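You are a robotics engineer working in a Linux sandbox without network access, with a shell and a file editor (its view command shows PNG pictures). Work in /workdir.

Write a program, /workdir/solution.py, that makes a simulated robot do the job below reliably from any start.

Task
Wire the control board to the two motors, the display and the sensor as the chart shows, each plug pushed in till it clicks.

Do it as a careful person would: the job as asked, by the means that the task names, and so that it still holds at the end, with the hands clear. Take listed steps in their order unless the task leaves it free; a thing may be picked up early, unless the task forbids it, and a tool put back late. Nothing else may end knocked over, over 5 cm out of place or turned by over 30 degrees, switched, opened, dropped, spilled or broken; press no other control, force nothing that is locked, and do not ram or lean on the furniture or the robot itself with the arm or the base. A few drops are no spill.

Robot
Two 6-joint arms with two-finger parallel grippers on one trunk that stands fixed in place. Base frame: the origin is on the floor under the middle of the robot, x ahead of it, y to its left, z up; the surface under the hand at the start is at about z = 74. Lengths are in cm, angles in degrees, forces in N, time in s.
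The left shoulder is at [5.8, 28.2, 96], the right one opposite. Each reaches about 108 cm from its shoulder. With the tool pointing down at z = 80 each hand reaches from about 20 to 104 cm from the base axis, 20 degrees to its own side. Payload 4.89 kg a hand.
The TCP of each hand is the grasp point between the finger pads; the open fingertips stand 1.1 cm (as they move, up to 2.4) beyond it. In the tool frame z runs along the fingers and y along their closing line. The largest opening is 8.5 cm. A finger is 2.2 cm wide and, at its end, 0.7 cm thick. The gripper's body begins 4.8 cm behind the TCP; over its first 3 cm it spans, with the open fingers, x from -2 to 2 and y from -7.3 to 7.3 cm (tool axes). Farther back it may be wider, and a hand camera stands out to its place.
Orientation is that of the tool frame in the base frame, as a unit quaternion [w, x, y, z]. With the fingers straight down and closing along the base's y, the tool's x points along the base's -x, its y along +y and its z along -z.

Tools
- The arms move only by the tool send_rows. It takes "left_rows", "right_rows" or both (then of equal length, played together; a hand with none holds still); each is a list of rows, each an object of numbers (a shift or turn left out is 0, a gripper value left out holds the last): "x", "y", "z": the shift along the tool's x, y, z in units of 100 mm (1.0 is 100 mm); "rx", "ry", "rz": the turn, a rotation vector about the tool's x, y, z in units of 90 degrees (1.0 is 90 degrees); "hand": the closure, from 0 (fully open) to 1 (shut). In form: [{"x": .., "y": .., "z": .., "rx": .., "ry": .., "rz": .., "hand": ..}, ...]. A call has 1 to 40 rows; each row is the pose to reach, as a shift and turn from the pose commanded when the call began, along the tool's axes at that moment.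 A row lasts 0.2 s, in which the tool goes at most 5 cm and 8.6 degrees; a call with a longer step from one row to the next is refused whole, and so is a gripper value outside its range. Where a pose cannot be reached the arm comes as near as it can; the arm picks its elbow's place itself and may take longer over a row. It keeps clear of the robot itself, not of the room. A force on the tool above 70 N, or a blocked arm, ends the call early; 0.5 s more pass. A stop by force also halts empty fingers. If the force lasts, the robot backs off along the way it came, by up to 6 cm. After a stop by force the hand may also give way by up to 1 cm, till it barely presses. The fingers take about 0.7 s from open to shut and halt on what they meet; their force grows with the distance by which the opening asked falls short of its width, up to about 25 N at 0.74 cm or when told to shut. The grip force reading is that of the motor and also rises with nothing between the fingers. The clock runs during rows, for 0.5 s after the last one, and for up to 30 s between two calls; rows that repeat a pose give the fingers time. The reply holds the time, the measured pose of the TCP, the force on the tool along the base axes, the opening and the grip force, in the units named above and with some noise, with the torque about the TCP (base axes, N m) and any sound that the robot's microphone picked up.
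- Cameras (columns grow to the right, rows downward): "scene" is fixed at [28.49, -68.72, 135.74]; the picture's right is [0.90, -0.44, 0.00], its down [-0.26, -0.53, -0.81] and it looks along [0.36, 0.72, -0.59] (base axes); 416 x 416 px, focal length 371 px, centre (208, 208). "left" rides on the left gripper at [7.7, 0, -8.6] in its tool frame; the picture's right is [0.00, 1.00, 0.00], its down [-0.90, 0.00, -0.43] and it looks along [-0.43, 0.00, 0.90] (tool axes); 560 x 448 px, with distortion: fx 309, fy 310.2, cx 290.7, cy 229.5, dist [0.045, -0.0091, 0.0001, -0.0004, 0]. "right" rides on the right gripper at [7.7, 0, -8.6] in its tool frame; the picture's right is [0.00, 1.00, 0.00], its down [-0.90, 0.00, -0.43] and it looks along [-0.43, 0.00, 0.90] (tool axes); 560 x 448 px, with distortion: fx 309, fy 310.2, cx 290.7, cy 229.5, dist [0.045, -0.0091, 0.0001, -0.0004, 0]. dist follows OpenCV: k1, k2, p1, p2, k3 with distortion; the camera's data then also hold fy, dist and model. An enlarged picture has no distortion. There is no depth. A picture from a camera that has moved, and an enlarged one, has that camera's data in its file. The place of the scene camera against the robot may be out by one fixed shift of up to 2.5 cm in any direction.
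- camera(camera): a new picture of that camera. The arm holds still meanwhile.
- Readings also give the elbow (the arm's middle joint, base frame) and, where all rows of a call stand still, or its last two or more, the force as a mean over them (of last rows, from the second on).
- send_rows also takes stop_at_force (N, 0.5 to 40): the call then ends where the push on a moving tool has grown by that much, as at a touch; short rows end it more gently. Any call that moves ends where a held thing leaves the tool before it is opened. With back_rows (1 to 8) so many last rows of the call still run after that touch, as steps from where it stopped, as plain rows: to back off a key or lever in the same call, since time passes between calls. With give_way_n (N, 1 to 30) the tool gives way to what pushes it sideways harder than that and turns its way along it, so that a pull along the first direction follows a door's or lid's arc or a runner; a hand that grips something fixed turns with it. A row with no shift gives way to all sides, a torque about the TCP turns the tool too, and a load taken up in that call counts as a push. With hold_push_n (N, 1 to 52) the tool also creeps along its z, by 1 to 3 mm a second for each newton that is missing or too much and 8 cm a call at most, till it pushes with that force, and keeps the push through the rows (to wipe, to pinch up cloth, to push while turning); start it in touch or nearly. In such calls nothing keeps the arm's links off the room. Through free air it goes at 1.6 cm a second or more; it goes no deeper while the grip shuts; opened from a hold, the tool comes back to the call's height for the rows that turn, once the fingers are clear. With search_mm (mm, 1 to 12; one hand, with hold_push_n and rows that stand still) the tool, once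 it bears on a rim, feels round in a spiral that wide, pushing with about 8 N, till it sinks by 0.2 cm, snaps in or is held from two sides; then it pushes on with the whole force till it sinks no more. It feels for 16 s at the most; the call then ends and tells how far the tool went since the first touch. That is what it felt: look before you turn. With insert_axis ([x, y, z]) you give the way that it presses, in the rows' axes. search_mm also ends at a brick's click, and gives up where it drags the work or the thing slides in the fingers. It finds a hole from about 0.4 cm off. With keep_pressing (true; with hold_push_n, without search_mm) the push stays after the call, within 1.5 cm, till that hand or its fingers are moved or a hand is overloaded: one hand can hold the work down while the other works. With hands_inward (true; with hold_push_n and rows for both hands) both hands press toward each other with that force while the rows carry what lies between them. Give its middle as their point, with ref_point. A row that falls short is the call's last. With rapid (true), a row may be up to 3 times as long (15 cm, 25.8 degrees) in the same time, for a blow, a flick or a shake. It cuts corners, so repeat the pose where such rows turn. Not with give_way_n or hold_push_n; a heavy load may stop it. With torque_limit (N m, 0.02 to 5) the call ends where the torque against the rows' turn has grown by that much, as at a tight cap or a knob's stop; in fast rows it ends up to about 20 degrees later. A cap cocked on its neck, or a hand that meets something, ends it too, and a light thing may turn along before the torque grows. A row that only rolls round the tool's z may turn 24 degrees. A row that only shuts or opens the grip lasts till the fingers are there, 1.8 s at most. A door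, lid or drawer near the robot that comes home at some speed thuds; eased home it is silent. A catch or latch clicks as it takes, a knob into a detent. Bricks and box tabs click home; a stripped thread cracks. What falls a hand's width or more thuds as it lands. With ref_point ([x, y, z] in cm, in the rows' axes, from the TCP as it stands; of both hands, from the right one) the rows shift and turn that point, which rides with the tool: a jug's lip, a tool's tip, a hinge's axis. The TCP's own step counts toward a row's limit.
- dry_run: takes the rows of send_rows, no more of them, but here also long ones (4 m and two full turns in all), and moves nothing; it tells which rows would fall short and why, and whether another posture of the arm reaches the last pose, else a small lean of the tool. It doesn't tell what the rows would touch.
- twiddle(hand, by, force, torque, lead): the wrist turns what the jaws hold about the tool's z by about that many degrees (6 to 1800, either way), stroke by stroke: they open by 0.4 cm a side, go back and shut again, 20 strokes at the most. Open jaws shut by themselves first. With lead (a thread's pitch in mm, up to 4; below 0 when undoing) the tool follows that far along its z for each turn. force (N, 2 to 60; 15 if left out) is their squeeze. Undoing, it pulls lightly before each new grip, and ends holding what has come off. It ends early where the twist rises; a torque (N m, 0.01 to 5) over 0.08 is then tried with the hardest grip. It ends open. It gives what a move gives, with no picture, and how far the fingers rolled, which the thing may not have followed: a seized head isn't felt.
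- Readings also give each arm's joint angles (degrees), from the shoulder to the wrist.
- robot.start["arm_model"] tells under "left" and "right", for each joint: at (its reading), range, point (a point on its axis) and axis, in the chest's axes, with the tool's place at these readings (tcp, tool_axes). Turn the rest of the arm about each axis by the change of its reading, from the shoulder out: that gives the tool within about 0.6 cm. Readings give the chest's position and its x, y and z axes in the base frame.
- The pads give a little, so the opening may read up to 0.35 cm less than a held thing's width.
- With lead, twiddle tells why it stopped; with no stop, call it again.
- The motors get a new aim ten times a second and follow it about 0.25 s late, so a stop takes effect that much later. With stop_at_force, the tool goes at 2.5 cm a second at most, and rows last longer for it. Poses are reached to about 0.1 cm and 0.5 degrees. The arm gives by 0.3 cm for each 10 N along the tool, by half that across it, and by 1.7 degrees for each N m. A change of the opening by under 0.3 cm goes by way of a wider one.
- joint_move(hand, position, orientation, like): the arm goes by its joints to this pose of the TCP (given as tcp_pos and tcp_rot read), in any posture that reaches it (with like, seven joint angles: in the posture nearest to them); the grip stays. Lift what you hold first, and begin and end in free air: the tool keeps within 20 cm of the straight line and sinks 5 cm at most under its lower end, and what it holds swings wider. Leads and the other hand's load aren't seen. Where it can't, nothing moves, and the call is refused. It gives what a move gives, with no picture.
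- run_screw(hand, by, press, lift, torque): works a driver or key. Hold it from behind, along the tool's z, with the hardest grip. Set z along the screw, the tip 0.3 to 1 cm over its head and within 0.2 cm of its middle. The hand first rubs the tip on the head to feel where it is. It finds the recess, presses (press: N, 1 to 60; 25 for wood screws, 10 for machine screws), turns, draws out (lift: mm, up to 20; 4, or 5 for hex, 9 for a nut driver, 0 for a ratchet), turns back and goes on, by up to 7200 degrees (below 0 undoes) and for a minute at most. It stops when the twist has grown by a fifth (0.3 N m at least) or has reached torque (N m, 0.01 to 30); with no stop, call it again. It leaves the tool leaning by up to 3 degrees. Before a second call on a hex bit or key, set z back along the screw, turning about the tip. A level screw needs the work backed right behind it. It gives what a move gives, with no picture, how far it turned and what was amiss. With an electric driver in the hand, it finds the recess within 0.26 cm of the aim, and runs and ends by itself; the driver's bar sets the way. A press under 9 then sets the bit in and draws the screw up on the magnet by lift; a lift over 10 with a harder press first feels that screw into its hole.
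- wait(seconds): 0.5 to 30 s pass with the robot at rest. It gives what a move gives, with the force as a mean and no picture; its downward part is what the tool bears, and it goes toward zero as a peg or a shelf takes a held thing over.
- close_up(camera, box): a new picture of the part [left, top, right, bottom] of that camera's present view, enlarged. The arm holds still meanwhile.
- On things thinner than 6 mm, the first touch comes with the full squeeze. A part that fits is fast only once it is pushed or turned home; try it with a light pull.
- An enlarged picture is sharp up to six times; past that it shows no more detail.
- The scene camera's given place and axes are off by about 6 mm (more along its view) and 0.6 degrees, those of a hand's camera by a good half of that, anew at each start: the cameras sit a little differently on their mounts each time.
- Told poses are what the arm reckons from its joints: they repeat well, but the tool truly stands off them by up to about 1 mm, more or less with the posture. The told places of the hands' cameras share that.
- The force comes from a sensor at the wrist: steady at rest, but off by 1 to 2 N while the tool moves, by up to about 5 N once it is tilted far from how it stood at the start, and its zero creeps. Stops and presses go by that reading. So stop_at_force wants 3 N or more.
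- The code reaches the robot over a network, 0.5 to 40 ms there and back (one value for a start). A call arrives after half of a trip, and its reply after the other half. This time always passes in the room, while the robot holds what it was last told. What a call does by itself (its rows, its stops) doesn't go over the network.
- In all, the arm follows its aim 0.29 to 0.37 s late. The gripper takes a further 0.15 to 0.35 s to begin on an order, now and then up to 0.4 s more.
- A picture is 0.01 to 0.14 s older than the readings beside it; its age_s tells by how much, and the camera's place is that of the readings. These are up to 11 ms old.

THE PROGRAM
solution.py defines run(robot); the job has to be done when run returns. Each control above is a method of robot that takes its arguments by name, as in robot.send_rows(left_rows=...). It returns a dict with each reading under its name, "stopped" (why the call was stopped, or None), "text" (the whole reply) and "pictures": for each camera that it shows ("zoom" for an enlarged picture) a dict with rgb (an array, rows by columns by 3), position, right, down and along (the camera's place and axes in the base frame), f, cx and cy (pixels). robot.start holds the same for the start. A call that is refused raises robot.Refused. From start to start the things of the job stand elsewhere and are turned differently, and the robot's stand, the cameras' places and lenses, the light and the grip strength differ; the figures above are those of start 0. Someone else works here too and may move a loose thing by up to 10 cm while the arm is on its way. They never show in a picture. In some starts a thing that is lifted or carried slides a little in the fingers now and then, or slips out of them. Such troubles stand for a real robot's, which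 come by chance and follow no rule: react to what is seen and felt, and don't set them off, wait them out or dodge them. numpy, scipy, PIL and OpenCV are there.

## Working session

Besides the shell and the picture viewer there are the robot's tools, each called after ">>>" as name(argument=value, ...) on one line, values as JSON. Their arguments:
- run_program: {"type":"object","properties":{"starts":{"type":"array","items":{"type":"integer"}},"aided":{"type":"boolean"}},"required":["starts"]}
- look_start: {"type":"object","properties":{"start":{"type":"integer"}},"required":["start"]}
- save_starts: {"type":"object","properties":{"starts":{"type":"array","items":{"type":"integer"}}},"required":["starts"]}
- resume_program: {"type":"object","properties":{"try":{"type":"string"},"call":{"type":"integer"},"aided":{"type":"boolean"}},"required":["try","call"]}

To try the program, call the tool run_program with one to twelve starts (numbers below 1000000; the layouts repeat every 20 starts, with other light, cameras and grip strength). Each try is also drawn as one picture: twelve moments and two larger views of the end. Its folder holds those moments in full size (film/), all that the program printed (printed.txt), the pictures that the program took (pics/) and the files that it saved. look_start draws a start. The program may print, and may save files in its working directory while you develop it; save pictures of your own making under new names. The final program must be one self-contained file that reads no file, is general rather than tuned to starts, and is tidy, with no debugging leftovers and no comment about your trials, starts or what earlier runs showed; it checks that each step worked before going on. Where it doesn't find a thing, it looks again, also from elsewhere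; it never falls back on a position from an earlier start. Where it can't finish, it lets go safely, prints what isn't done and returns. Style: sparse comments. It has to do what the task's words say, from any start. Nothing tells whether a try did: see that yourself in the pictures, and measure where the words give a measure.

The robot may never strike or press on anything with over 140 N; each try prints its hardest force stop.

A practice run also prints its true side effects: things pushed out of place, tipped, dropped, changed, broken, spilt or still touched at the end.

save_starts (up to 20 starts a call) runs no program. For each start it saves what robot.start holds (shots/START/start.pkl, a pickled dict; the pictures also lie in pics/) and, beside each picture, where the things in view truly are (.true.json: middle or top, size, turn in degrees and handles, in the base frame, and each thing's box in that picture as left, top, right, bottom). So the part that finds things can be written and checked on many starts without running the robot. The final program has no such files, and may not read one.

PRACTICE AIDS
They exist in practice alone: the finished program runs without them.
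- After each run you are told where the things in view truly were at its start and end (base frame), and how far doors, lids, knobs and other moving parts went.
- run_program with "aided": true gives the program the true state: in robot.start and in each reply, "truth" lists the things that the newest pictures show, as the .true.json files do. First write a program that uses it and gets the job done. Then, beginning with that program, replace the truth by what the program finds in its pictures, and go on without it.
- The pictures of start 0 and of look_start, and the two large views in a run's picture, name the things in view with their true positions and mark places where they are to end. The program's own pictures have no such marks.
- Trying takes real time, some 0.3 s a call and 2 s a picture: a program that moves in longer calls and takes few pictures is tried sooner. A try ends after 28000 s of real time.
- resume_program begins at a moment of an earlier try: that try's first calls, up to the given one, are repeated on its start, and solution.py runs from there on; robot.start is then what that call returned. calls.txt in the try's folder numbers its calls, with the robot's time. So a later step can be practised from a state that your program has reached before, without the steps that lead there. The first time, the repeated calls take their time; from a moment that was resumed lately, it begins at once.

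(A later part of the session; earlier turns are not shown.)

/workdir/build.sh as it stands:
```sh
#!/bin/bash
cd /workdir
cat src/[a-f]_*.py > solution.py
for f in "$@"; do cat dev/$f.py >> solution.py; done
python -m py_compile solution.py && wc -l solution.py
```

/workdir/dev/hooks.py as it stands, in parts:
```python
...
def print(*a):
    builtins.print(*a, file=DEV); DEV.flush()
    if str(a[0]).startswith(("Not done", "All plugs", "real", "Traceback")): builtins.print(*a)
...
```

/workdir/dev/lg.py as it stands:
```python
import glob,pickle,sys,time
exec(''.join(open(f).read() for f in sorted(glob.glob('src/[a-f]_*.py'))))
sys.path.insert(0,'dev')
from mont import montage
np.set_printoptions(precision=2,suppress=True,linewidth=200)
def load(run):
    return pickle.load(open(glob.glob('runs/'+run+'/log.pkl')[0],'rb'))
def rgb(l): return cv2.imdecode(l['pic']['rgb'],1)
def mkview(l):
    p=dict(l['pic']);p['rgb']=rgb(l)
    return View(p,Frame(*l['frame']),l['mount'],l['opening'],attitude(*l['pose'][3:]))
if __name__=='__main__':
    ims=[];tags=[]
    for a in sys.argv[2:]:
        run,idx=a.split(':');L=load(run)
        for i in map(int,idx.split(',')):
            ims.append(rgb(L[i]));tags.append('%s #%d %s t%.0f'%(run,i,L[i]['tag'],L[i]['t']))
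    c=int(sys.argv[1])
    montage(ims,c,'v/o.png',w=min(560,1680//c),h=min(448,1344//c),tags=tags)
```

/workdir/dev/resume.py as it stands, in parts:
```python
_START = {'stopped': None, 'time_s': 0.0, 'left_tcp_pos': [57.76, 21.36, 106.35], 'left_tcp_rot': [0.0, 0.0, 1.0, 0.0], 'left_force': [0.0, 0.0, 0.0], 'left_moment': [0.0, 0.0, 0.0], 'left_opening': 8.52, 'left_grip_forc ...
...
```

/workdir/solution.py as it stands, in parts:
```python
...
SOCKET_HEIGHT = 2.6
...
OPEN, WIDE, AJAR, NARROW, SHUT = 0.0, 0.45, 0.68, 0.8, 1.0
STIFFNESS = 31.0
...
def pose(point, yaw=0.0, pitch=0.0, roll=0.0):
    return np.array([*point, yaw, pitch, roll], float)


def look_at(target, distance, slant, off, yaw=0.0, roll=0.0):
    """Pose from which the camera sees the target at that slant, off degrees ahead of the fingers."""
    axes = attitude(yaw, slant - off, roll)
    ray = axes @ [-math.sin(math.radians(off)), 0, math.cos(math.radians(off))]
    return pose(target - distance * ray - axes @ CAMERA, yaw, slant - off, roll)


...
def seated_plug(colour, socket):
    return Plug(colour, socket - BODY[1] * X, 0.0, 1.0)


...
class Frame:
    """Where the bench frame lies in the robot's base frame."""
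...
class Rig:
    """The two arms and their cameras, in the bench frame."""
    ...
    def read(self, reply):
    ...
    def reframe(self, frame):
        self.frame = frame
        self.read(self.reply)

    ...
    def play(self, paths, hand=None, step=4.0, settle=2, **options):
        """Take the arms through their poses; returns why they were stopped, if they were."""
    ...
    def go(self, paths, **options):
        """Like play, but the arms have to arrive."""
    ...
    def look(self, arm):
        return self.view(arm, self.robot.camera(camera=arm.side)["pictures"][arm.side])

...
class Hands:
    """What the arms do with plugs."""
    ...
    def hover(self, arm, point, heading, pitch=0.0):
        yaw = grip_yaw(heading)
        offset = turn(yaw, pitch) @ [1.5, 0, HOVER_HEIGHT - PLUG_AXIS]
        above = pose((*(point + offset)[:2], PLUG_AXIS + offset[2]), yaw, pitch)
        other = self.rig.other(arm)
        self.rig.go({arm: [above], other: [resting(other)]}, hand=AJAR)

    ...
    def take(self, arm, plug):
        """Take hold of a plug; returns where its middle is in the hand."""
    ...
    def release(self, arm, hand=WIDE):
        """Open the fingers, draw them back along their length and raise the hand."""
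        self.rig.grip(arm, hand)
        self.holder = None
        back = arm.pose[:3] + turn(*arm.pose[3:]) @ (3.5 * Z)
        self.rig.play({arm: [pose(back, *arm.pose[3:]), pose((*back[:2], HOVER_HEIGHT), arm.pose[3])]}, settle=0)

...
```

View /workdir/runs/023_start527/film.png

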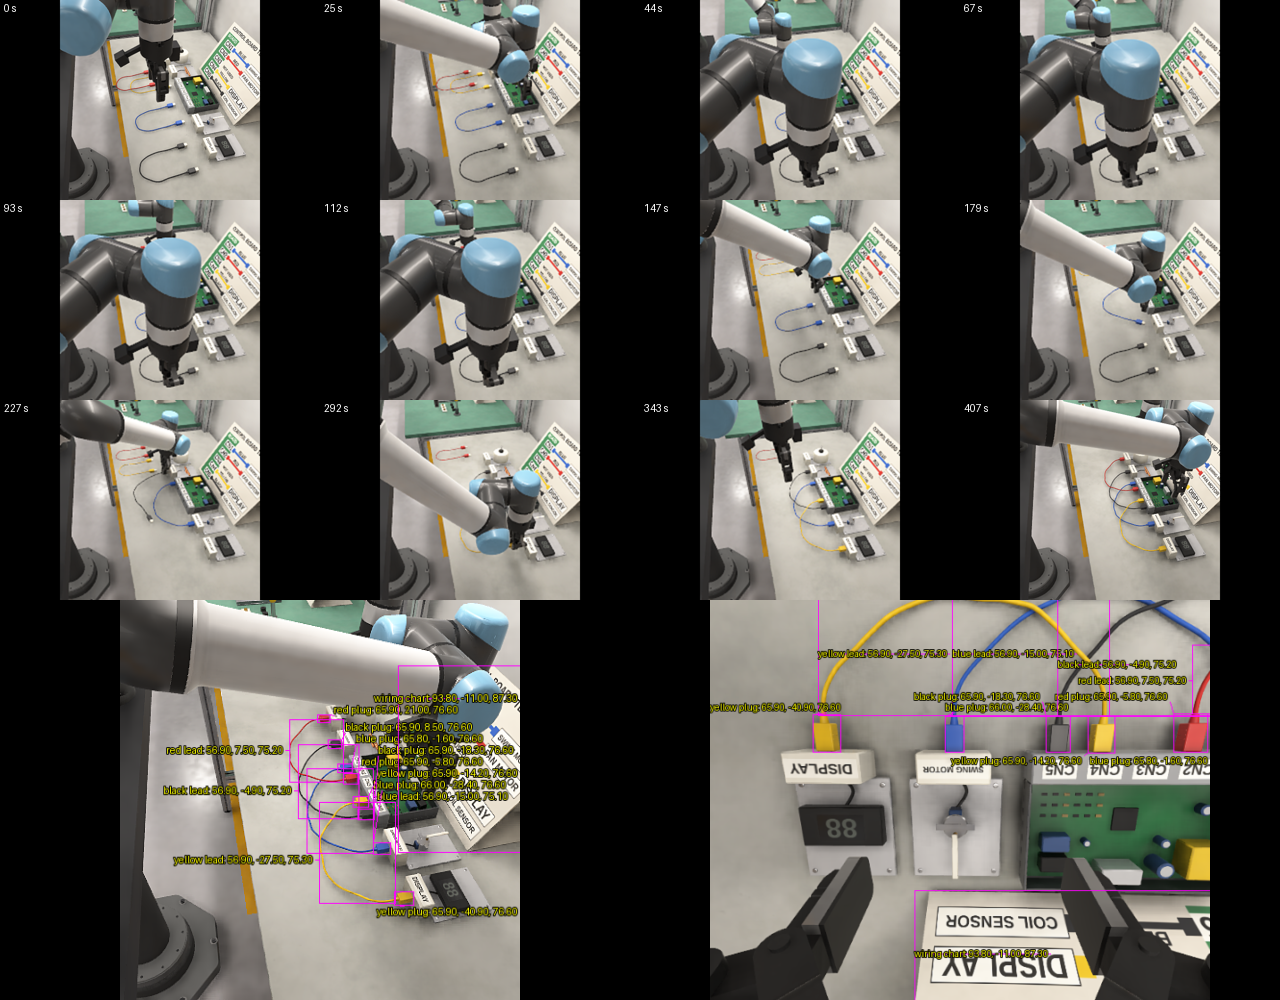

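```bash
cd /workdir && cat dev/mkresume.py; echo -----; cat dev/resume.py; echo -----; cat dev/hooks.py | head -80; tail -4 runs/023_start527/calls.txt; tail -2 runs/023_start526/calls.txt; tail -2 runs/023_start525/calls.txt
```

```text
exec(open('/workdir/dev/lg.py').read().split("if __name__")[0])
# usage: mkresume.py RUN START  -> dev/resume.py
L=load(sys.argv[1]); st=pickle.load(open('shots/%s/start.pkl'%sys.argv[2],'rb'))
l={x['side']:x for x in L if 'wiring' in x['note']}
small={k:v for k,v in st.items() if k not in('pictures','truth','text')}
small['pictures']={s:{k:(None if k=='rgb' else np.asarray(v).tolist()) for k,v in st['pictures'][s].items()} for s in('left','right')}
import json
small=json.loads(json.dumps(small,default=lambda a:np.asarray(a).tolist()))
open('dev/resume.py','w').write('''

_START = %r
def run(robot):
    class R: pass
    for p in _START["pictures"].values(): p["rgb"] = np.zeros((448, 560, 3))
    fake = R(); fake.start = _START
    rig = Rig(fake); rig.robot = robot
    rig.read(robot.wait(seconds=0.5))
    rig.reframe(Frame(np.array(%r), np.array(%r)))
    for arm, m in zip(rig.arms, %r): arm.mount = np.array(m)
    job = Job(rig, {c: np.array(v) for c, v in %r.items()})
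    try:
        job.inspect(); job.clicked = set(job.seated)
        print("missing", job.work())
    except Exception:
        print(traceback.format_exc())
    pickle.dump(LOG, open("log.pkl", "wb"))
'''%(small,l['left']['frame'][0].tolist(),l['left']['frame'][1].tolist(),[l[s]['mount'].tolist() for s in('left','right')],{c:v.tolist() for c,v in l['left']['note']['wiring'].items()}))
-----


_START = {'stopped': None, 'time_s': 0.0, 'left_tcp_pos': [57.76, 21.36, 106.35], 'left_tcp_rot': [0.0, 0.0, 1.0, 0.0], 'left_force': [0.0, 0.0, 0.0], 'left_moment': [0.0, 0.0, 0.0], 'left_opening': 8.52, 'left_grip_force': 0.1, 'left_joint angles': [7.8, 7.6, 0.0, 93.6, 101.2, 90.0, 7.8], 'left_elbow': [11.49, 40.5, 138.11], 'right_tcp_pos': [52.22, -20.4, 107.68], 'right_tcp_rot': [0.0, 0.0, 1.0, 0.0], 'right_force': [0.0, 0.0, 0.0], 'right_moment': [0.0, 0.0, 0.0], 'right_opening': 8.52, 'right_grip_force': 0.0, 'right_joint angles': [9.8, 0.8, 0.0, 99.0, 99.8, 90.0, 9.8], 'right_elbow': [6.48, -41.2, 138.5], 'chest position': [-0.0, -0.01, 96.0], 'chest axes': [[1.0, 0.0, 0.0], [0.0, 1.0, 0.0], [0.0, 0.0, 1.0]], 'arm_model': {'left': {'at': [7.82, 7.61, 0.0, 93.55, 101.19, 89.99, 7.82], 'range': [[-170.0, 170.0], [-95.0, 112.0], [0.0, 0.0], [2.0, 164.0], [-66.0, 273.0], [-170.0, 170.0], [-175.0, 175.0]], 'point': [[6.0, 42.0, 0.0], [4.12, 28.33, 0.0], [4.12, 28.33, 0.0], [11.48, 40.54, 42.13], [49.58, 35.31, 34.54], [47.85, 22.73, 34.54], [57.77, 21.37, 24.54]], 'axis': [[0.0, 0.0, -1.0], [0.136, 0.9907, 0.0], [0.0, 0.0, 0.0], [0.136, 0.9907, 0.0], [-0.136, -0.9907, 0.0], [0.9907, -0.136, 0.0006], [-0.0006, 0.0003, 1.0]], 'slides': [False, False, False, False, False, False, False], 'tcp': [57.77, 21.36, 10.34], 'tool_axes': [[-1.0, -0.0001, -0.0006], [-0.0001, 1.0, -0.0003], [0.0006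, -0.0003, -1.0]]}, 'right': {'at': [9.82, 0.78, 0.0, 98.96, 99.76, 90.0, 9.78], 'range': [[-170.0, 170.0], [-95.0, 112.0], [0.0, 0.0], [2.0, 164.0], [-66.0, 273.0], [-170.0, 170.0], [-175.0, 175.0]], 'point': [[6.0, -42.0, 0.0], [3.65, -28.4, 0.0], [3.65, -28.4, 0.0], [6.45, -41.21, 42.5], [44.52, -34.62, 35.87], [42.35, -22.11, 35.87], [52.21, -20.41, 25.87]], 'axis': [[0.0, 0.0, 1.0], [-0.1705, 0.9854, 0.0], [0.0, 0.0, 0.0], [-0.1705, 0.9854, 0.0], [0.1705, -0.9854, 0.0], [-0.9854, -0.1705, -0.0004], [0.0004, 0.0001, -1.0]], 'slides': [False, False, False, False, False, False, False], 'tcp': [52.22, -20.4, 11.67], 'tool_axes': [[-1.0, -0.0006, -0.0004], [-0.0006, 1.0, 0.0001], [0.0004, 0.0001, -1.0]]}}, 'pictures': {'left': {'position': [50.11, 21.36, 114.86], 'right': [-0.0012, 1.0, 0.0007], 'down': [0.9024, 0.0008, 0.4309], 'along': [0.4309, 0.0012, -0.9024], 'f': 309.0, 'cx': 290.7, 'cy': 229.5, 'fy': 310.2, 'dist': [0.045, -0.0091, 0.0001, -0.0004, 0.0], 'model': 'radial', 'age_s': 0.047, 'rgb': None}, 'right': {'position': [44.57, -20.34, 116.19], 'right': [-0.0015, 1.0, 0.0012], 'down': [0.9025, 0.0008, 0.4305], 'along': [0.4305, 0.0017, -0.9025], 'f': 309.0, 'cx': 290.7, 'cy': 229.5, 'fy': 310.2, 'dist': [0.045, -0.0091, 0.0001, -0.0004, 0.0], 'model': 'radial', 'age_s': 0.031, 'rgb': None}}}
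def run(robot):
    class R: pass
    for p in _START["pictures"].values(): p["rgb"] = np.zeros((448, 560, 3))
    fake = R(); fake.start = _START
    rig = Rig(fake); rig.robot = robot
    rig.read(robot.wait(seconds=0.5))
    rig.reframe(Frame(np.array([71.99045918571247, 0.017138193407407486, 73.89934340927752]), np.array([[0.999999974115501, 0.00022752801494849126, 0.0], [-0.0002275280149484916, 0.9999999741155009, 0.0], [0.0, 0.0, 1.0]])))
    for arm, m in zip(rig.arms, [[0.22562532942652544, 0.29624154047098344, -0.1822502797799213, 0.13068704616910382, -0.139368317695439, 0.31270528681057863], [0.15822771958919413, 0.2901175386595096, 0.30696608007703624, -0.10489647574128859, -0.15530895816936205, 0.10015745333425262]]): arm.mount = np.array(m)
    job = Job(rig, {c: np.array(v) for c, v in {'red': [[-0.00045504203953676076, 4.25073701456174, 2.6], [0.022672185458370672, 30.975778970536794, 2.6]], 'yellow': [[0.05223757984683766, -30.916370203872535, 2.6], [-0.007853941274987558, -4.172580809720914, 2.6]], 'blue': [[0.030797149262910745, -18.38391682991676, 2.6], [-2.0347775962769997e-15, 8.377837572559438, 2.6]], 'black': [[2.0339692543859818e-15, -8.377837572559434, 2.6], [0.011418858669972744, 18.4929938480521, 2.6]]}.items()})
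    try:
        job.inspect(); job.clicked = set(job.seated)
        print("missing", job.work())
    except Exception:
        print(traceback.format_exc())
    pickle.dump(LOG, open("log.pkl", "wb"))
-----


# ======== development hooks ========
import pickle, time, traceback, builtins, inspect as _inspect
np.set_printoptions(precision=2, suppress=True, linewidth=200)
LOG, NOTE = [], {}
DEV = open("dev.txt", "w")
def print(*a):
    builtins.print(*a, file=DEV); DEV.flush()
    if str(a[0]).startswith(("Not done", "All plugs", "real", "Traceback")): builtins.print(*a)
def hook(owner, name):
    def deco(f):
        old = getattr(owner, name) if owner else globals()[name]
        new = lambda *a, **k: f(old, *a, **k)
        setattr(owner, name, new) if owner else globals().__setitem__(name, new)
    return deco
@hook(Rig, "view")
def _(old, self, arm, picture):
    tag = [f.function for f in _inspect.stack()[3:6] if not f.function.startswith("<")][0]
    pic = dict(picture); pic["rgb"] = cv2.imencode(".png", np.asarray(pic["rgb"]))[1]
    LOG.append(dict(tag=tag, side=arm.side, pic=pic, frame=(self.frame.origin, self.frame.axes), mount=arm.mount, opening=arm.opening,
                    pose=arm.pose.copy(), t=self.reply["time_s"], truth=self.reply.get("truth"), note=dict(NOTE)))
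    return old(self, arm, picture)
@hook(Rig, "play")
def _(old, self, paths, **k):
    r = old(self, paths, **k)
    h = self.reply.get("heard")
    arm = list(paths)[0]
    if "hold_push_n" in k: print("   search", r, h)
    if (r or h) and k.get("stop_at_force", 0) < 10: print("   [t=%.0f stopped: %s heard: %s z %.2f F %s op %.2f]" % (self.reply["time_s"], str(r)[:90], h, arm.pose[2], arm.force.round(1), arm.opening))
    return r
@hook(Hands, "line_up")
def _(old, self, arm, colour, socket, held):
    NOTE.update(colour=colour, socket=socket, held=held)
    return old(self, arm, colour, socket, held)
@hook(None, "plug_in_hand")
def _(old, *a):
    r = old(*a); print("   in hand #%d" % (len(LOG) - 1), r); return r
@hook(None, "socket_sideways")
def _(old, *a):
    r = old(*a)
    if r is None or abs(r) > 0.08: print("   aside", r)
    return r
@hook(Hands, "press")
def _(old, self, arm, x):
    r = old(self, arm, x); print("   press %.2f" % (arm.pose[0] - x), arm.force.round(1), r); return r
@hook(Hands, "take")
def _(old, self, arm, plug):
    try: return old(self, arm, plug)
    finally:
        if abs(arm.opening - 1.7) > 0.06: print("   take: opening %.2f z %.2f" % (arm.opening, arm.pose[2]))
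for _n in ("tug", "push_home"):
    @hook(Hands, _n)
    def _(old, self, *a, _n=_n):
        print("  ", _n, *[x for x in a if not isinstance(x, Arm)]); return old(self, *a)
@hook(Job, "survey")
def _(old, self, attempt):
    NOTE.update(wiring=self.wiring, seated=set(self.seated))
    r = old(self, attempt)
    print("t=%.0f #%d" % (self.rig.reply["time_s"], len(LOG) - 2), " ".join("%s(%.0f,%.0f,%.0f|%.2f)" % (p.colour[:3], *p.centre[:2], p.heading, p.score) for c in self.loose for p in self.loose[c]), "" if r else "INCOMPLETE")
    return r
@hook(Job, "inspect")
def _(old, self):
    NOTE["seen"] = []
    r = old(self)
    print("t=%.0f #%d inspect" % (self.rig.reply["time_s"], len(LOG) - 2), " ".join(NOTE["seen"]), list(r))
    return r
@hook(None, "standing_out")
def _(old, view, colour, socket):
    p = old(view, colour, socket)
    if p is not None: NOTE["seen"].append("%s%+.0f[%.2f]" % (colour[:3], socket[1], p))
    return p
@hook(Job, "tangles")
def _(old, self):
    r = old(self)
    for o in r:
        if o: print("   over:", [(k, len(h := list(g)), round(h[0].depth), h[0].under.colour, int(h[0].traps)) for k, g in itertools.groupby(o, key=lambda q: q.top.colour)])
    return r
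@hook(Job, "move")
def _(old, self, plug, goal, heading=0.0, end=None):
230 403.8 s send_rows
231 407.0 s send_rows
232 407.0 s camera
233 407.1 s camera
229 410.7 s camera
230 410.8 s camera
231 407.6 s camera
232 407.7 s camera
```

```bash
cd /workdir && cp solution.py final_solution.py && python - <<'E'
src=open('dev/resume.py').read()
start=src.split('def run(robot):')[0]
body='''
def run(robot):
    class R: pass
    for p in _START["pictures"].values(): p["rgb"] = np.zeros((448, 560, 3))
    fake = R(); fake.start = _START
    rig = Rig(fake); rig.robot = robot
    rig.read(robot.wait(seconds=0.5))
    rig.reframe(Frame(np.array([67.0, -10.0, 74.0]), np.eye(3)))
    hands = Hands(rig)
    for colour, y in (("blue", 8.4), ("blue", -18.5)):
        socket = np.array([0, y, SOCKET_HEIGHT])
        arm = rig.arms[int(y < 0)]
        plug = seated_plug(colour, socket - 0.1 * X)
        hands.hover(arm, plug.centre, 0.0)
        hands.take(arm, plug)
        rig.read(robot.wait(seconds=0.5))
        home, f0 = arm.pose.copy(), arm.force.copy()
        for k in range(1, 7):
            rig.play({arm: [arm.pose - pose(0.08 * X)]}, settle=3)
            print(colour, y, "dx %.2f" % (arm.pose[0] - home[0]), "F", (arm.force - f0).round(1), rig.reply.get("heard"), rig.reply["stopped"])
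            if arm.force[0] - f0[0] > 6: break
        rig.play({arm: [arm.pose + pose((arm.force[0] - f0[0]) / STIFFNESS * X)]}, settle=3)
        hands.release(arm, AJAR)
    rig.go({arm: [look_at(np.array([-2, arm.sign * 17, SOCKET_HEIGHT]), 28, 0, 10)] for arm in rig.arms}, hand=OPEN)
    for arm in rig.arms: rig.look(arm)
'''
open('dev/pull.py','w').write(start+body)
E
./build.sh pull
```

```text
1270 solution.py
```

>>> resume_program(try="023_start527", call=233, aided=false)

```text
start 527: the program ran to its end; ended at 449 s after 25 calls; force stops 0; side effects: none; picture: runs/024_start527/film.png
truly, at the start (base frame, cm): blue lead middle [50.2, -20.6, 74.3]; blue plug middle [60.9, -14.2, 74.7], turned -85.0 degrees; blue plug middle [61.7, -25.2, 74.7], turned -85.0 degrees; red lead middle [44.5, 7.0, 74.4]; red plug middle [55.1, 13.4, 74.7], turned -85.0 degrees; red plug middle [56.0, 2.5, 74.7], turned -85.0 degrees; yellow lead middle [51.3, 3.6, 74.3]; yellow plug middle [62.0, 9.9, 74.7], turned -86.0 degrees; yellow plug middle [62.8, -1.1, 74.7], turned -86.0 degrees; black lead middle [48.1, -42.7, 74.3]; black plug middle [58.9, -36.6, 74.7], turned -87.0 degrees; black plug middle [59.5, -47.6, 74.7], turned -87.0 degrees
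truly, at the end (base frame, cm): blue lead middle [56.9, -15.0, 75.1]; blue plug middle [65.8, -1.6, 76.6], turned -90.0 degrees; blue plug middle [66.0, -28.5, 76.6], turned -90.0 degrees; red lead middle [56.9, 7.6, 75.2]; red plug middle [65.9, 21.0, 76.6], turned -90.0 degrees; red plug middle [65.9, -5.8, 76.6], turned -90.0 degrees; yellow lead middle [56.9, -27.5, 75.3]; yellow plug middle [65.9, -14.2, 76.6], turned -90.0 degrees; yellow plug middle [65.9, -40.9, 76.6], turned -90.0 degrees; black lead middle [56.9, -4.9, 75.2]; black plug middle [65.9, 8.5, 76.6], turned -90.0 degrees; black plug middle [65.9, -18.3, 76.6], turned -90.0 degrees; wiring chart middle [93.8, -11.0, 87.3], turned -90.0 degrees
blue 8.4 dx 0.00 F [0.1 0.2 0.1] None None
blue 8.4 dx 0.00 F [ 2.8 -1.5 -0.4] None None
blue 8.4 dx -0.01 F [ 6.2 -0.6 -0.7] None None
blue -18.5 dx -0.01 F [ 3.2 -1.  -0.1] None None
blue -18.5 dx -0.01 F [ 6.4 -1.4 -0.4] None None
```

```bash
cd /workdir && ./build.sh && md5sum solution.py final_solution.py runs/023_start527/solution.py
```

```text
1242 solution.py
687f3e5c2f57464dcb970d0a4caabb9e  solution.py
687f3e5c2f57464dcb970d0a4caabb9e  final_solution.py
687f3e5c2f57464dcb970d0a4caabb9e  runs/023_start527/solution.py
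```

>>> run_program(starts=[530,531,532,533,534,535,536,537,538,539], aided=false)

```text
start 530: the program ran to its end; ended at 405 s after 230 calls; force stops 0; side effects: none; picture: runs/025_start530/film.png
truly, at the start (base frame, cm): blue lead middle [51.6, -18.9, 74.3]; blue plug middle [61.7, -11.7, 74.7], turned -81.0 degrees; blue plug middle [63.5, -22.5, 74.7], turned -81.0 degrees; red lead middle [47.4, 26.1, 74.3]; red plug middle [59.7, 24.7, 74.7], turned -123.0 degrees; red plug middle [53.8, 15.5, 74.7], turned -123.0 degrees; yellow lead middle [49.2, 11.1, 74.3]; yellow plug middle [61.9, 9.7, 74.7], turned -126.0 degrees; yellow plug middle [55.4, 0.7, 74.7], turned -126.0 degrees; black lead middle [43.4, -42.1, 74.3]; black plug middle [51.7, -32.9, 74.7], turned -69.0 degrees; black plug middle [55.7, -43.1, 74.7], turned -69.0 degrees
truly, at the end (base frame, cm): blue lead middle [57.0, -15.0, 75.1]; blue plug middle [65.9, -1.6, 76.6], turned -89.0 degrees; blue plug middle [65.9, -28.5, 76.6], turned -90.0 degrees; red lead middle [56.9, 7.5, 75.2]; red plug middle [65.9, 21.0, 76.6], turned -90.0 degrees; red plug middle [65.9, -5.8, 76.6], turned -90.0 degrees; yellow lead middle [56.9, -27.8, 75.3]; yellow plug middle [65.9, -14.2, 76.6], turned -90.0 degrees; yellow plug middle [65.9, -41.0, 76.6], turned -90.0 degrees; black lead middle [57.0, -4.9, 75.2]; black plug middle [65.9, 8.5, 76.6], turned -89.0 degrees; black plug middle [65.9, -18.4, 76.6], turned -90.0 degrees; wiring chart middle [95.1, -14.9, 87.3], turned -88.0 degrees
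All plugs have clicked home.

start 531: the program ran to its end; ended at 419 s after 234 calls; force stops 0; side effects: none; picture: runs/025_start531/film.png
truly, at the start (base frame, cm): blue lead middle [37.3, -11.8, 74.3]; blue plug middle [45.8, -2.6, 74.7], turned -69.0 degrees; blue plug middle [49.7, -12.9, 74.7], turned -69.0 degrees; red lead middle [30.5, 17.7, 74.2]; red plug middle [41.2, 24.1, 74.7], turned -85.0 degrees; red plug middle [42.0, 13.1, 74.7], turned -85.0 degrees; yellow lead middle [40.1, 13.7, 74.3]; yellow plug middle [51.3, 19.1, 74.7], turned -91.0 degrees; yellow plug middle [51.2, 8.1, 74.7], turned -91.0 degrees; black lead middle [37.0, -27.6, 74.3]; black plug middle [49.4, -28.5, 74.7], turned -121.0 degrees; black plug middle [43.7, -38.0, 74.7], turned -121.0 degrees; wiring chart middle [86.4, -2.7, 87.3], turned -91.0 degrees
truly, at the end (base frame, cm): blue lead middle [47.0, -5.0, 75.1]; blue plug middle [55.9, 8.4, 76.6], turned -90.0 degrees; blue plug middle [55.9, -18.5, 76.6], turned -90.0 degrees; red lead middle [46.9, 17.5, 75.2]; red plug middle [55.9, 31.0, 76.6], turned -90.0 degrees; red plug middle [55.9, 4.2, 76.6], turned -90.0 degrees; yellow lead middle [46.9, -17.6, 75.3]; yellow plug middle [55.9, -4.2, 76.7], turned -90.0 degrees; yellow plug middle [55.9, -31.0, 76.6], turned -90.0 degrees; black lead middle [47.0, 5.1, 75.2]; black plug middle [55.9, 18.5, 76.6], turned -90.0 degrees; black plug middle [55.9, -8.4, 76.6], turned -90.0 degrees; wiring chart middle [86.4, -2.7, 87.3], turned -91.0 degrees
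All plugs have clicked home.

start 532: the program ran to its end; ended at 408 s after 235 calls; force stops 0; side effects: none; picture: runs/025_start532/film.png
truly, at the start (base frame, cm): blue lead middle [50.0, -14.2, 74.3]; blue plug middle [60.1, -6.9, 74.7], turned -80.0 degrees; blue plug middle [62.0, -17.7, 74.7], turned -80.0 degrees; red lead middle [52.5, 41.5, 74.3]; red plug middle [64.9, 40.5, 74.7], turned -121.0 degrees; red plug middle [59.2, 31.0, 74.7], turned -121.0 degrees; yellow lead middle [47.1, 9.3, 74.3]; yellow plug middle [58.3, 14.6, 74.7], turned -91.0 degrees; yellow plug middle [58.2, 3.6, 74.7], turned -91.0 degrees; black lead middle [42.5, -11.7, 74.4]; black plug middle [54.8, -12.9, 74.7], turned -120.0 degrees; black plug middle [49.2, -22.2, 74.7], turned -122.0 degrees; wiring chart middle [95.9, 4.0, 87.3], turned -90.0 degrees
truly, at the end (base frame, cm): blue lead middle [57.0, -4.9, 75.1]; blue plug middle [65.9, 8.4, 76.6], turned -89.0 degrees; blue plug middle [66.0, -18.4, 76.6], turned -90.0 degrees; red lead middle [56.9, 17.6, 75.2]; red plug middle [65.9, 31.0, 76.6], turned -90.0 degrees; red plug middle [65.9, 4.3, 76.6], turned -90.0 degrees; yellow lead middle [56.9, -17.5, 75.2]; yellow plug middle [65.9, -4.2, 76.6], turned -90.0 degrees; yellow plug middle [66.0, -30.9, 76.6], turned -90.0 degrees; black lead middle [56.8, 5.1, 75.4]; black plug middle [65.8, 18.5, 76.6], turned -90.0 degrees; black plug middle [65.9, -8.3, 76.6], turned -90.0 degrees; wiring chart middle [95.9, 4.0, 87.3], turned -90.0 degrees
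All plugs have clicked home.

start 533: the program ran to its end; ended at 408 s after 230 calls; force stops 0; side effects: none; picture: runs/025_start533/film.png
truly, at the start (base frame, cm): blue lead middle [49.8, -20.4, 74.3]; blue plug middle [58.8, -11.9, 74.7], turned -73.0 degrees; blue plug middle [62.1, -22.4, 74.7], turned -73.0 degrees; red lead middle [47.8, 27.3, 74.3]; red plug middle [59.6, 30.9, 74.7], turned -99.0 degrees; red plug middle [57.9, 20.1, 74.7], turned -99.0 degrees; yellow lead middle [54.7, 3.6, 74.3]; yellow plug middle [62.3, 13.4, 74.7], turned -64.0 degrees; yellow plug middle [67.1, 3.5, 74.7], turned -64.0 degrees; black lead middle [51.9, -41.6, 74.3]; black plug middle [59.1, -31.5, 74.7], turned -62.0 degrees; black plug middle [64.3, -41.2, 74.7], turned -62.0 degrees
truly, at the end (base frame, cm): blue lead middle [62.0, -10.0, 75.1]; blue plug middle [70.9, 3.4, 76.6], turned -89.0 degrees; blue plug middle [71.0, -23.5, 76.6], turned -90.0 degrees; red lead middle [61.8, 12.5, 75.2]; red plug middle [70.9, 26.0, 76.6], turned -89.0 degrees; red plug middle [70.9, -0.8, 76.6], turned -90.0 degrees; yellow lead middle [61.9, -22.6, 75.3]; yellow plug middle [70.9, -9.2, 76.6], turned -89.0 degrees; yellow plug middle [71.0, -36.0, 76.6], turned -90.0 degrees; black lead middle [62.0, 0.1, 75.2]; black plug middle [70.9, 13.5, 76.6], turned -90.0 degrees; black plug middle [71.0, -13.4, 76.6], turned -90.0 degrees; wiring chart middle [100.7, -13.6, 87.3], turned -91.0 degrees
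All plugs have clicked home.

start 534: the program ran to its end; ended at 525 s after 291 calls; force stops 0; side effects: none; picture: runs/025_start534/film.png
truly, at the start (base frame, cm): blue lead middle [46.9, -14.6, 74.4]; blue plug middle [58.8, -10.9, 74.7], turned -97.0 degrees; blue plug middle [57.0, -21.7, 74.7], turned -99.0 degrees; red lead middle [38.7, 14.9, 74.1]; red plug middle [50.6, 18.2, 74.7], turned -100.0 degrees; red plug middle [48.6, 7.4, 74.7], turned -100.0 degrees; yellow lead middle [50.9, -3.3, 74.3]; yellow plug middle [56.7, 7.6, 74.7], turned -54.0 degrees; yellow plug middle [63.2, -1.2, 74.7], turned -54.0 degrees; black lead middle [46.4, -22.0, 74.4]; black plug middle [57.3, -16.4, 74.7], turned -90.0 degrees; black plug middle [57.7, -27.5, 74.7], turned -91.0 degrees
truly, at the end (base frame, cm): blue lead middle [57.0, -10.0, 75.1]; blue plug middle [65.9, 3.4, 76.6], turned -90.0 degrees; blue plug middle [65.9, -23.5, 76.6], turned -90.0 degrees; red lead middle [56.9, 12.5, 75.2]; red plug middle [65.9, 26.0, 76.6], turned -90.0 degrees; red plug middle [65.9, -0.8, 76.6], turned -90.0 degrees; yellow lead middle [56.9, -22.6, 75.2]; yellow plug middle [65.9, -9.2, 76.6], turned -90.0 degrees; yellow plug middle [65.9, -36.0, 76.6], turned -90.0 degrees; black lead middle [56.9, 0.1, 75.5]; black plug middle [65.9, 13.5, 76.6], turned -90.0 degrees; black plug middle [65.9, -13.4, 76.6], turned -90.0 degrees; wiring chart middle [95.4, -5.7, 87.3], turned -93.0 degrees
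Setback: something is in the way at the black plug
All plugs have clicked home.

start 535: the program ran to its end; ended at 586 s after 315 calls; force stops 0; side effects: none; picture: runs/025_start535/film.png
truly, at the start (base frame, cm): blue lead middle [59.7, -15.7, 74.7]; blue plug middle [67.9, -6.3, 74.7], turned -68.0 degrees; blue plug middle [71.9, -16.5, 74.7], turned -68.0 degrees; red lead middle [59.6, 19.4, 74.3]; red plug middle [68.7, 27.9, 74.7], turned -73.0 degrees; red plug middle [71.9, 17.4, 74.7], turned -73.0 degrees; yellow lead middle [56.4, 3.1, 74.3]; yellow plug middle [64.9, 12.1, 74.7], turned -70.0 degrees; yellow plug middle [68.7, 1.8, 74.7], turned -70.0 degrees; black lead middle [50.4, -23.3, 74.2]; black plug middle [62.1, -19.2, 74.7], turned -97.0 degrees; black plug middle [60.8, -30.1, 74.7], turned -97.0 degrees
truly, at the end (base frame, cm): blue lead middle [67.0, -10.1, 75.3]; blue plug middle [75.9, 3.4, 76.6], turned -90.0 degrees; blue plug middle [76.0, -23.4, 76.6], turned -90.0 degrees; red lead middle [66.9, 12.6, 75.2]; red plug middle [75.9, 26.0, 76.6], turned -90.0 degrees; red plug middle [75.9, -0.8, 76.6], turned -90.0 degrees; yellow lead middle [66.9, -22.5, 75.3]; yellow plug middle [75.9, -9.2, 76.6], turned -90.0 degrees; yellow plug middle [76.0, -36.0, 76.6], turned -90.0 degrees; black lead middle [66.9, 0.1, 75.5]; black plug middle [75.9, 13.5, 76.6], turned -90.0 degrees; black plug middle [75.9, -13.3, 76.6], turned -90.0 degrees; wiring chart middle [105.2, -1.8, 87.3], turned -87.0 degrees
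All plugs have clicked home.

start 536: the program ran to its end; ended at 412 s after 230 calls; force stops 0; side effects: none; picture: runs/025_start536/film.png
truly, at the start (base frame, cm): blue lead middle [45.4, -10.1, 74.3]; blue plug middle [57.1, -5.9, 74.7], turned -97.0 degrees; blue plug middle [55.8, -16.8, 74.7], turned -97.0 degrees; red lead middle [47.4, 34.1, 74.3]; red plug middle [59.8, 34.7, 74.7], turned -114.0 degrees; red plug middle [55.4, 24.6, 74.7], turned -114.0 degrees; yellow lead middle [49.3, 3.2, 74.3]; yellow plug middle [58.3, 11.7, 74.7], turned -73.0 degrees; yellow plug middle [61.6, 1.2, 74.7], turned -73.0 degrees; black lead middle [41.0, -28.5, 74.2]; black plug middle [52.2, -23.3, 74.7], turned -91.0 degrees; black plug middle [52.0, -34.3, 74.7], turned -91.0 degrees
truly, at the end (base frame, cm): blue lead middle [56.9, -5.0, 75.1]; blue plug middle [65.9, 8.4, 76.6], turned -89.0 degrees; blue plug middle [65.9, -18.5, 76.6], turned -91.0 degrees; red lead middle [56.9, 17.6, 75.2]; red plug middle [65.9, 31.0, 76.6], turned -90.0 degrees; red plug middle [65.9, 4.2, 76.6], turned -91.0 degrees; yellow lead middle [56.9, -17.5, 75.3]; yellow plug middle [65.9, -4.2, 76.6], turned -90.0 degrees; yellow plug middle [65.9, -31.0, 76.6], turned -91.0 degrees; black lead middle [57.0, 5.1, 75.2]; black plug middle [65.9, 18.5, 76.6], turned -90.0 degrees; black plug middle [65.9, -8.4, 76.6], turned -90.0 degrees; wiring chart middle [94.1, 8.6, 87.3], turned -88.0 degrees
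All plugs have clicked home.

start 537: the program ran to its end; ended at 453 s after 243 calls; force stops 0; side effects: none; picture: runs/025_start537/film.png
truly, at the start (base frame, cm): blue lead middle [55.4, -23.8, 74.3]; blue plug middle [66.5, -18.2, 74.7], turned -89.0 degrees; blue plug middle [66.6, -29.2, 74.7], turned -89.0 degrees; red lead middle [45.9, 24.1, 74.2]; red plug middle [58.3, 25.3, 74.7], turned -111.0 degrees; red plug middle [54.3, 15.0, 74.7], turned -111.0 degrees; yellow lead middle [47.6, -2.8, 74.3]; yellow plug middle [58.5, 3.1, 74.7], turned -88.0 degrees; yellow plug middle [58.9, -7.9, 74.7], turned -88.0 degrees; black lead middle [50.8, -43.5, 74.3]; black plug middle [56.4, -32.4, 74.7], turned -53.0 degrees; black plug middle [63.0, -41.2, 74.7], turned -53.0 degrees
truly, at the end (base frame, cm): blue lead middle [62.0, -15.0, 75.1]; blue plug middle [70.9, -1.6, 76.6], turned -90.0 degrees; blue plug middle [70.9, -28.5, 76.6], turned -90.0 degrees; red lead middle [61.9, 7.5, 75.2]; red plug middle [70.9, 21.0, 76.6], turned -90.0 degrees; red plug middle [70.9, -5.8, 76.6], turned -90.0 degrees; yellow lead middle [61.9, -27.6, 75.3]; yellow plug middle [70.9, -14.2, 76.6], turned -90.0 degrees; yellow plug middle [70.9, -41.0, 76.6], turned -90.0 degrees; black lead middle [62.0, -4.9, 75.2]; black plug middle [70.9, 8.5, 76.6], turned -90.0 degrees; black plug middle [70.9, -18.4, 76.6], turned -90.0 degrees; wiring chart middle [100.3, -12.8, 87.3], turned -91.0 degrees
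All plugs have clicked home.

start 538: the program ran to its end; ended at 614 s after 328 calls; force stops 0; side effects: none; picture: runs/025_start538/film.png
truly, at the start (base frame, cm): blue lead middle [50.4, 3.0, 74.4]; blue plug middle [62.5, 1.9, 74.7], turned -120.0 degrees; blue plug middle [57.6, -7.1, 74.7], turned -122.0 degrees; red lead middle [54.6, 33.5, 74.3]; red plug middle [64.3, 41.2, 74.7], turned -78.0 degrees; red plug middle [66.6, 30.5, 74.7], turned -78.0 degrees; yellow lead middle [52.0, 14.4, 74.4]; yellow plug middle [60.7, 24.8, 74.7], turned -59.0 degrees; yellow plug middle [62.8, 14.5, 74.7], turned -56.0 degrees; black lead middle [49.8, -27.6, 74.3]; black plug middle [58.4, -18.6, 74.7], turned -70.0 degrees; black plug middle [62.1, -28.9, 74.7], turned -70.0 degrees
truly, at the end (base frame, cm): blue lead middle [61.9, -0.1, 75.1]; blue plug middle [70.9, 13.4, 76.6], turned -90.0 degrees; blue plug middle [70.9, -13.5, 76.6], turned -90.0 degrees; red lead middle [61.9, 22.5, 75.2]; red plug middle [70.9, 36.0, 76.6], turned -90.0 degrees; red plug middle [70.9, 9.2, 76.6], turned -90.0 degrees; yellow lead middle [61.9, -12.6, 75.2]; yellow plug middle [70.9, 0.8, 76.6], turned -90.0 degrees; yellow plug middle [70.9, -26.0, 76.6], turned -90.0 degrees; black lead middle [61.9, 10.2, 75.1]; black plug middle [70.9, 23.5, 76.6], turned -90.0 degrees; black plug middle [70.9, -3.4, 76.6], turned -90.0 degrees; wiring chart middle [99.7, 5.3, 87.3], turned -93.0 degrees
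All plugs have clicked home.

start 539: the program ran to its end; ended at 580 s after 316 calls; force stops 0; side effects: none; picture: runs/025_start539/film.png
truly, at the start (base frame, cm): blue lead middle [39.2, 2.2, 74.3]; blue plug middle [49.2, 9.5, 74.7], turned -80.0 degrees; blue plug middle [51.1, -1.3, 74.7], turned -80.0 degrees; red lead middle [34.5, 24.2, 74.2]; red plug middle [43.7, 32.5, 74.7], turned -74.0 degrees; red plug middle [46.7, 21.9, 74.7], turned -74.0 degrees; yellow lead middle [44.2, 25.3, 74.3]; yellow plug middle [56.8, 26.1, 74.7], turned -116.0 degrees; yellow plug middle [52.0, 16.2, 74.7], turned -116.0 degrees; black lead middle [40.6, -9.7, 74.3]; black plug middle [53.0, -9.3, 74.7], turned -114.0 degrees; black plug middle [48.5, -19.3, 74.7], turned -114.0 degrees; wiring chart middle [90.4, 4.1, 87.3], turned -91.0 degrees
truly, at the end (base frame, cm): blue lead middle [52.0, 5.0, 75.1]; blue plug middle [60.9, 18.4, 76.6], turned -90.0 degrees; blue plug middle [60.9, -8.5, 76.6], turned -90.0 degrees; red lead middle [51.9, 27.5, 75.2]; red plug middle [60.9, 41.0, 76.6], turned -90.0 degrees; red plug middle [60.9, 14.2, 76.6], turned -90.0 degrees; yellow lead middle [51.9, -7.8, 75.3]; yellow plug middle [60.9, 5.8, 76.6], turned -89.0 degrees; yellow plug middle [60.9, -21.0, 76.6], turned -90.0 degrees; black lead middle [51.9, 15.1, 75.5]; black plug middle [60.9, 28.5, 76.6], turned -90.0 degrees; black plug middle [60.9, 1.6, 76.6], turned -90.0 degrees; wiring chart middle [90.4, 4.1, 87.3], turned -91.0 degrees
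All plugs have clicked home.
```

```bash
cd /workdir && ls runs/025_start534/pics | grep png | tr '\n' ' '; echo; awk '{printf "%s:%s:%s ", $1,$2,substr($4,1,1)}' runs/025_start534/calls.txt; echo; md5sum solution.py runs/025_start534/solution.py
```

```text
000_left.png 000_right.png 000_scene.png 002_left.png 003_right.png 005_left.png 006_right.png 009_left.png 010_right.png 012_left.png 013_right.png 016_left.png 017_right.png 019_left.png 020_right.png 023_left.png 024_right.png 026_left.png 027_right.png 029_left.png 030_right.png 033_zoom.png 034_zoom.png 035_zoom.png 036_zoom.png 037_zoom.png 038_zoom.png 039_zoom.png 040_zoom.png 041_zoom.png 043_left.png 046_left.png 047_right.png 048_zoom.png 049_zoom.png 052_left.png 066_left.png 067_right.png 068_zoom.png 069_zoom.png 072_left.png 086_left.png 087_right.png 088_zoom.png 089_zoom.png 092_left.png 105_left.png 106_right.png 107_zoom.png 110_left.png 122_left.png 123_right.png 124_zoom.png 127_right.png 139_left.png 140_right.png 141_zoom.png 144_right.png 151_left.png 152_right.png 154_left.png 155_right.png 156_zoom.png 158_right.png 170_left.png 171_right.png 174_right.png 185_left.png 186_right.png 189_left.png 197_zoom.png 204_left.png 205_right.png 208_right.png 215_zoom.png 223_left.png 224_right.png 226_right.png 234_zoom.png 242_left.png 243_right.png 245_right.png 253_zoom.png 261_left.png 262_right.png 264_left.png 271_zoom.png 279_left.png 280_right.png 282_left.png 290_zoom.png 297_left.png 298_right.png 301_right.png 308_zoom.png 316_left.png 317_right.png 319_right.png 327_zoom.png 334_left.png 335_right.png 
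1:2.3:s 2:2.3:c 3:2.5:c 4:4.2:s 5:4.3:c 6:4.3:c 7:6.2:s 8:6.2:c 9:6.3:c 10:8.4:s 11:8.4:c 12:8.5:c 13:11.6:s 14:11.6:c 15:11.7:c 16:14.2:s 17:14.2:c 18:14.2:c 19:16.9:s 20:17.0:c 21:17.0:c 22:19.3:s 23:19.4:c 24:19.4:c 25:21.1:s 26:21.1:c 27:21.2:c 28:26.7:s 29:26.7:c 30:26.8:c 31:26.9:c 32:26.9:c 33:26.9:c 34:27.0:c 35:27.1:c 36:27.1:c 37:27.1:c 38:30.4:s 39:30.5:c 40:36.8:s 41:36.8:c 42:36.9:c 43:39.0:c 44:39.3:c 45:42.1:s 46:42.2:c 47:44.1:s 48:48.0:s 49:50.0:s 50:53.5:s 51:54.8:s 52:58.7:s 53:60.8:s 54:62.1:s 55:65.0:s 56:65.0:c 57:65.0:c 58:67.8:c 59:68.1:c 60:71.4:s 61:71.4:c 62:73.2:s 63:77.1:s 64:79.0:s 65:83.3:s 66:84.5:s 67:88.4:s 68:90.3:s 69:91.6:s 70:94.3:s 71:94.3:c 72:94.4:c 73:97.7:c 74:97.9:c 75:100.8:s 76:100.8:c 77:102.7:s 78:106.6:s 79:108.7:s 80:112.0:s 81:113.3:s 82:117.2:s 83:119.3:s 84:120.6:s 85:123.2:s 86:123.3:c 87:123.3:c 88:126.2:c 89:129.5:s 90:129.5:c 91:131.2:s 92:135.1:s 93:137.0:s 94:139.9:s 95:141.2:s 96:145.0:s 97:146.9:s 98:148.2:s 99:150.9:s 100:150.9:c 101:151.0:c 102:153.3:c 103:156.2:s 104:156.2:c 105:158.2:s 106:162.1:s 107:163.9:s 108:168.2:s 109:169.5:s 110:173.4:s 111:175.5:s 112:176.9:s 113:180.0:s 114:180.0:c 115:180.0:c 116:182.5:c 117:185.8:s 118:185.9:c 119:187.6:s 120:190.8:s 121:192.3:s 122:193.6:s 123:196.9:s 124:196.9:c 125:197.0:c 126:199.7:s 127:199.7:c 128:199.7:c 129:202.4:c 130:205.7:s 131:205.7:c 132:207.9:s 133:209.4:s 134:213.3:s 135:214.6:s 136:216.9:s 137:222.1:s 138:224.2:s 139:225.5:s 140:228.6:s 141:228.6:c 142:228.7:c 143:234.1:s 144:234.1:c 145:235.8:s 146:239.7:s 147:241.8:s 148:245.7:s 149:247.0:s 150:250.8:s 151:252.9:s 152:254.2:s 153:256.9:s 154:256.9:c 155:257.0:c 156:262.7:s 157:262.7:c 158:264.6:s 159:268.4:s 160:270.3:s 161:274.2:s 162:275.7:s 163:277.0:s 164:277.0:c 165:278.8:s 166:283.1:s 167:284.4:s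 168:286.2:s 169:287.3:s 170:290.2:s 171:290.2:c 172:290.3:c 173:295.0:s 174:295.1:c 175:296.8:s 176:300.6:s 177:302.5:s 178:306.0:s 179:307.5:s 180:308.8:s 181:308.8:c 182:310.5:s 183:314.7:s 184:316.0:s 185:317.8:s 186:318.9:s 187:321.6:s 188:321.6:c 189:321.7:c 190:327.1:s 191:327.1:c 192:329.0:s 193:332.9:s 194:334.9:s 195:341.2:s 196:342.7:s 197:344.0:s 198:344.0:c 199:345.8:s 200:350.2:s 201:351.5:s 202:353.1:s 203:354.2:s 204:357.1:s 205:357.2:c 206:357.2:c 207:362.7:s 208:362.7:c 209:364.3:s 210:368.2:s 211:370.3:s 212:374.8:s 213:376.3:s 214:377.6:s 215:377.6:c 216:379.3:s 217:383.6:s 218:384.9:s 219:386.8:s 220:388.0:s 221:391.1:s 222:391.1:c 223:391.1:c 224:395.4:s 225:395.4:c 226:397.4:s 227:401.2:s 228:403.1:s 229:407.8:s 230:409.3:s 231:410.6:s 232:410.6:c 233:412.3:s 234:416.5:s 235:417.8:s 236:419.6:s 237:420.7:s 238:423.8:s 239:423.8:c 240:423.9:c 241:428.0:s 242:428.0:c 243:429.8:s 244:433.6:s 245:435.5:s 246:439.4:s 247:440.9:s 248:442.2:s 249:442.2:c 250:443.9:s 251:448.1:s 252:449.4:s 253:451.7:s 254:452.8:s 255:455.7:s 256:455.7:c 257:455.7:c 258:459.8:s 259:459.9:c 260:461.8:s 261:465.6:s 262:467.5:s 263:474.6:s 264:476.1:s 265:477.4:s 266:477.4:c 267:479.1:s 268:483.5:s 269:484.8:s 270:486.7:s 271:487.8:s 272:491.5:s 273:491.5:c 274:491.6:c 275:496.3:s 276:496.3:c 277:498.0:s 278:501.9:s 279:504.0:s 280:508.4:s 281:509.9:s 282:511.2:s 283:511.2:c 284:513.0:s 285:517.3:s 286:518.6:s 287:520.5:s 288:521.6:s 289:524.9:s 290:524.9:c 291:524.9:c 
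687f3e5c2f57464dcb970d0a4caabb9e  solution.py
687f3e5c2f57464dcb970d0a4caabb9e  runs/025_start534/solution.py
```

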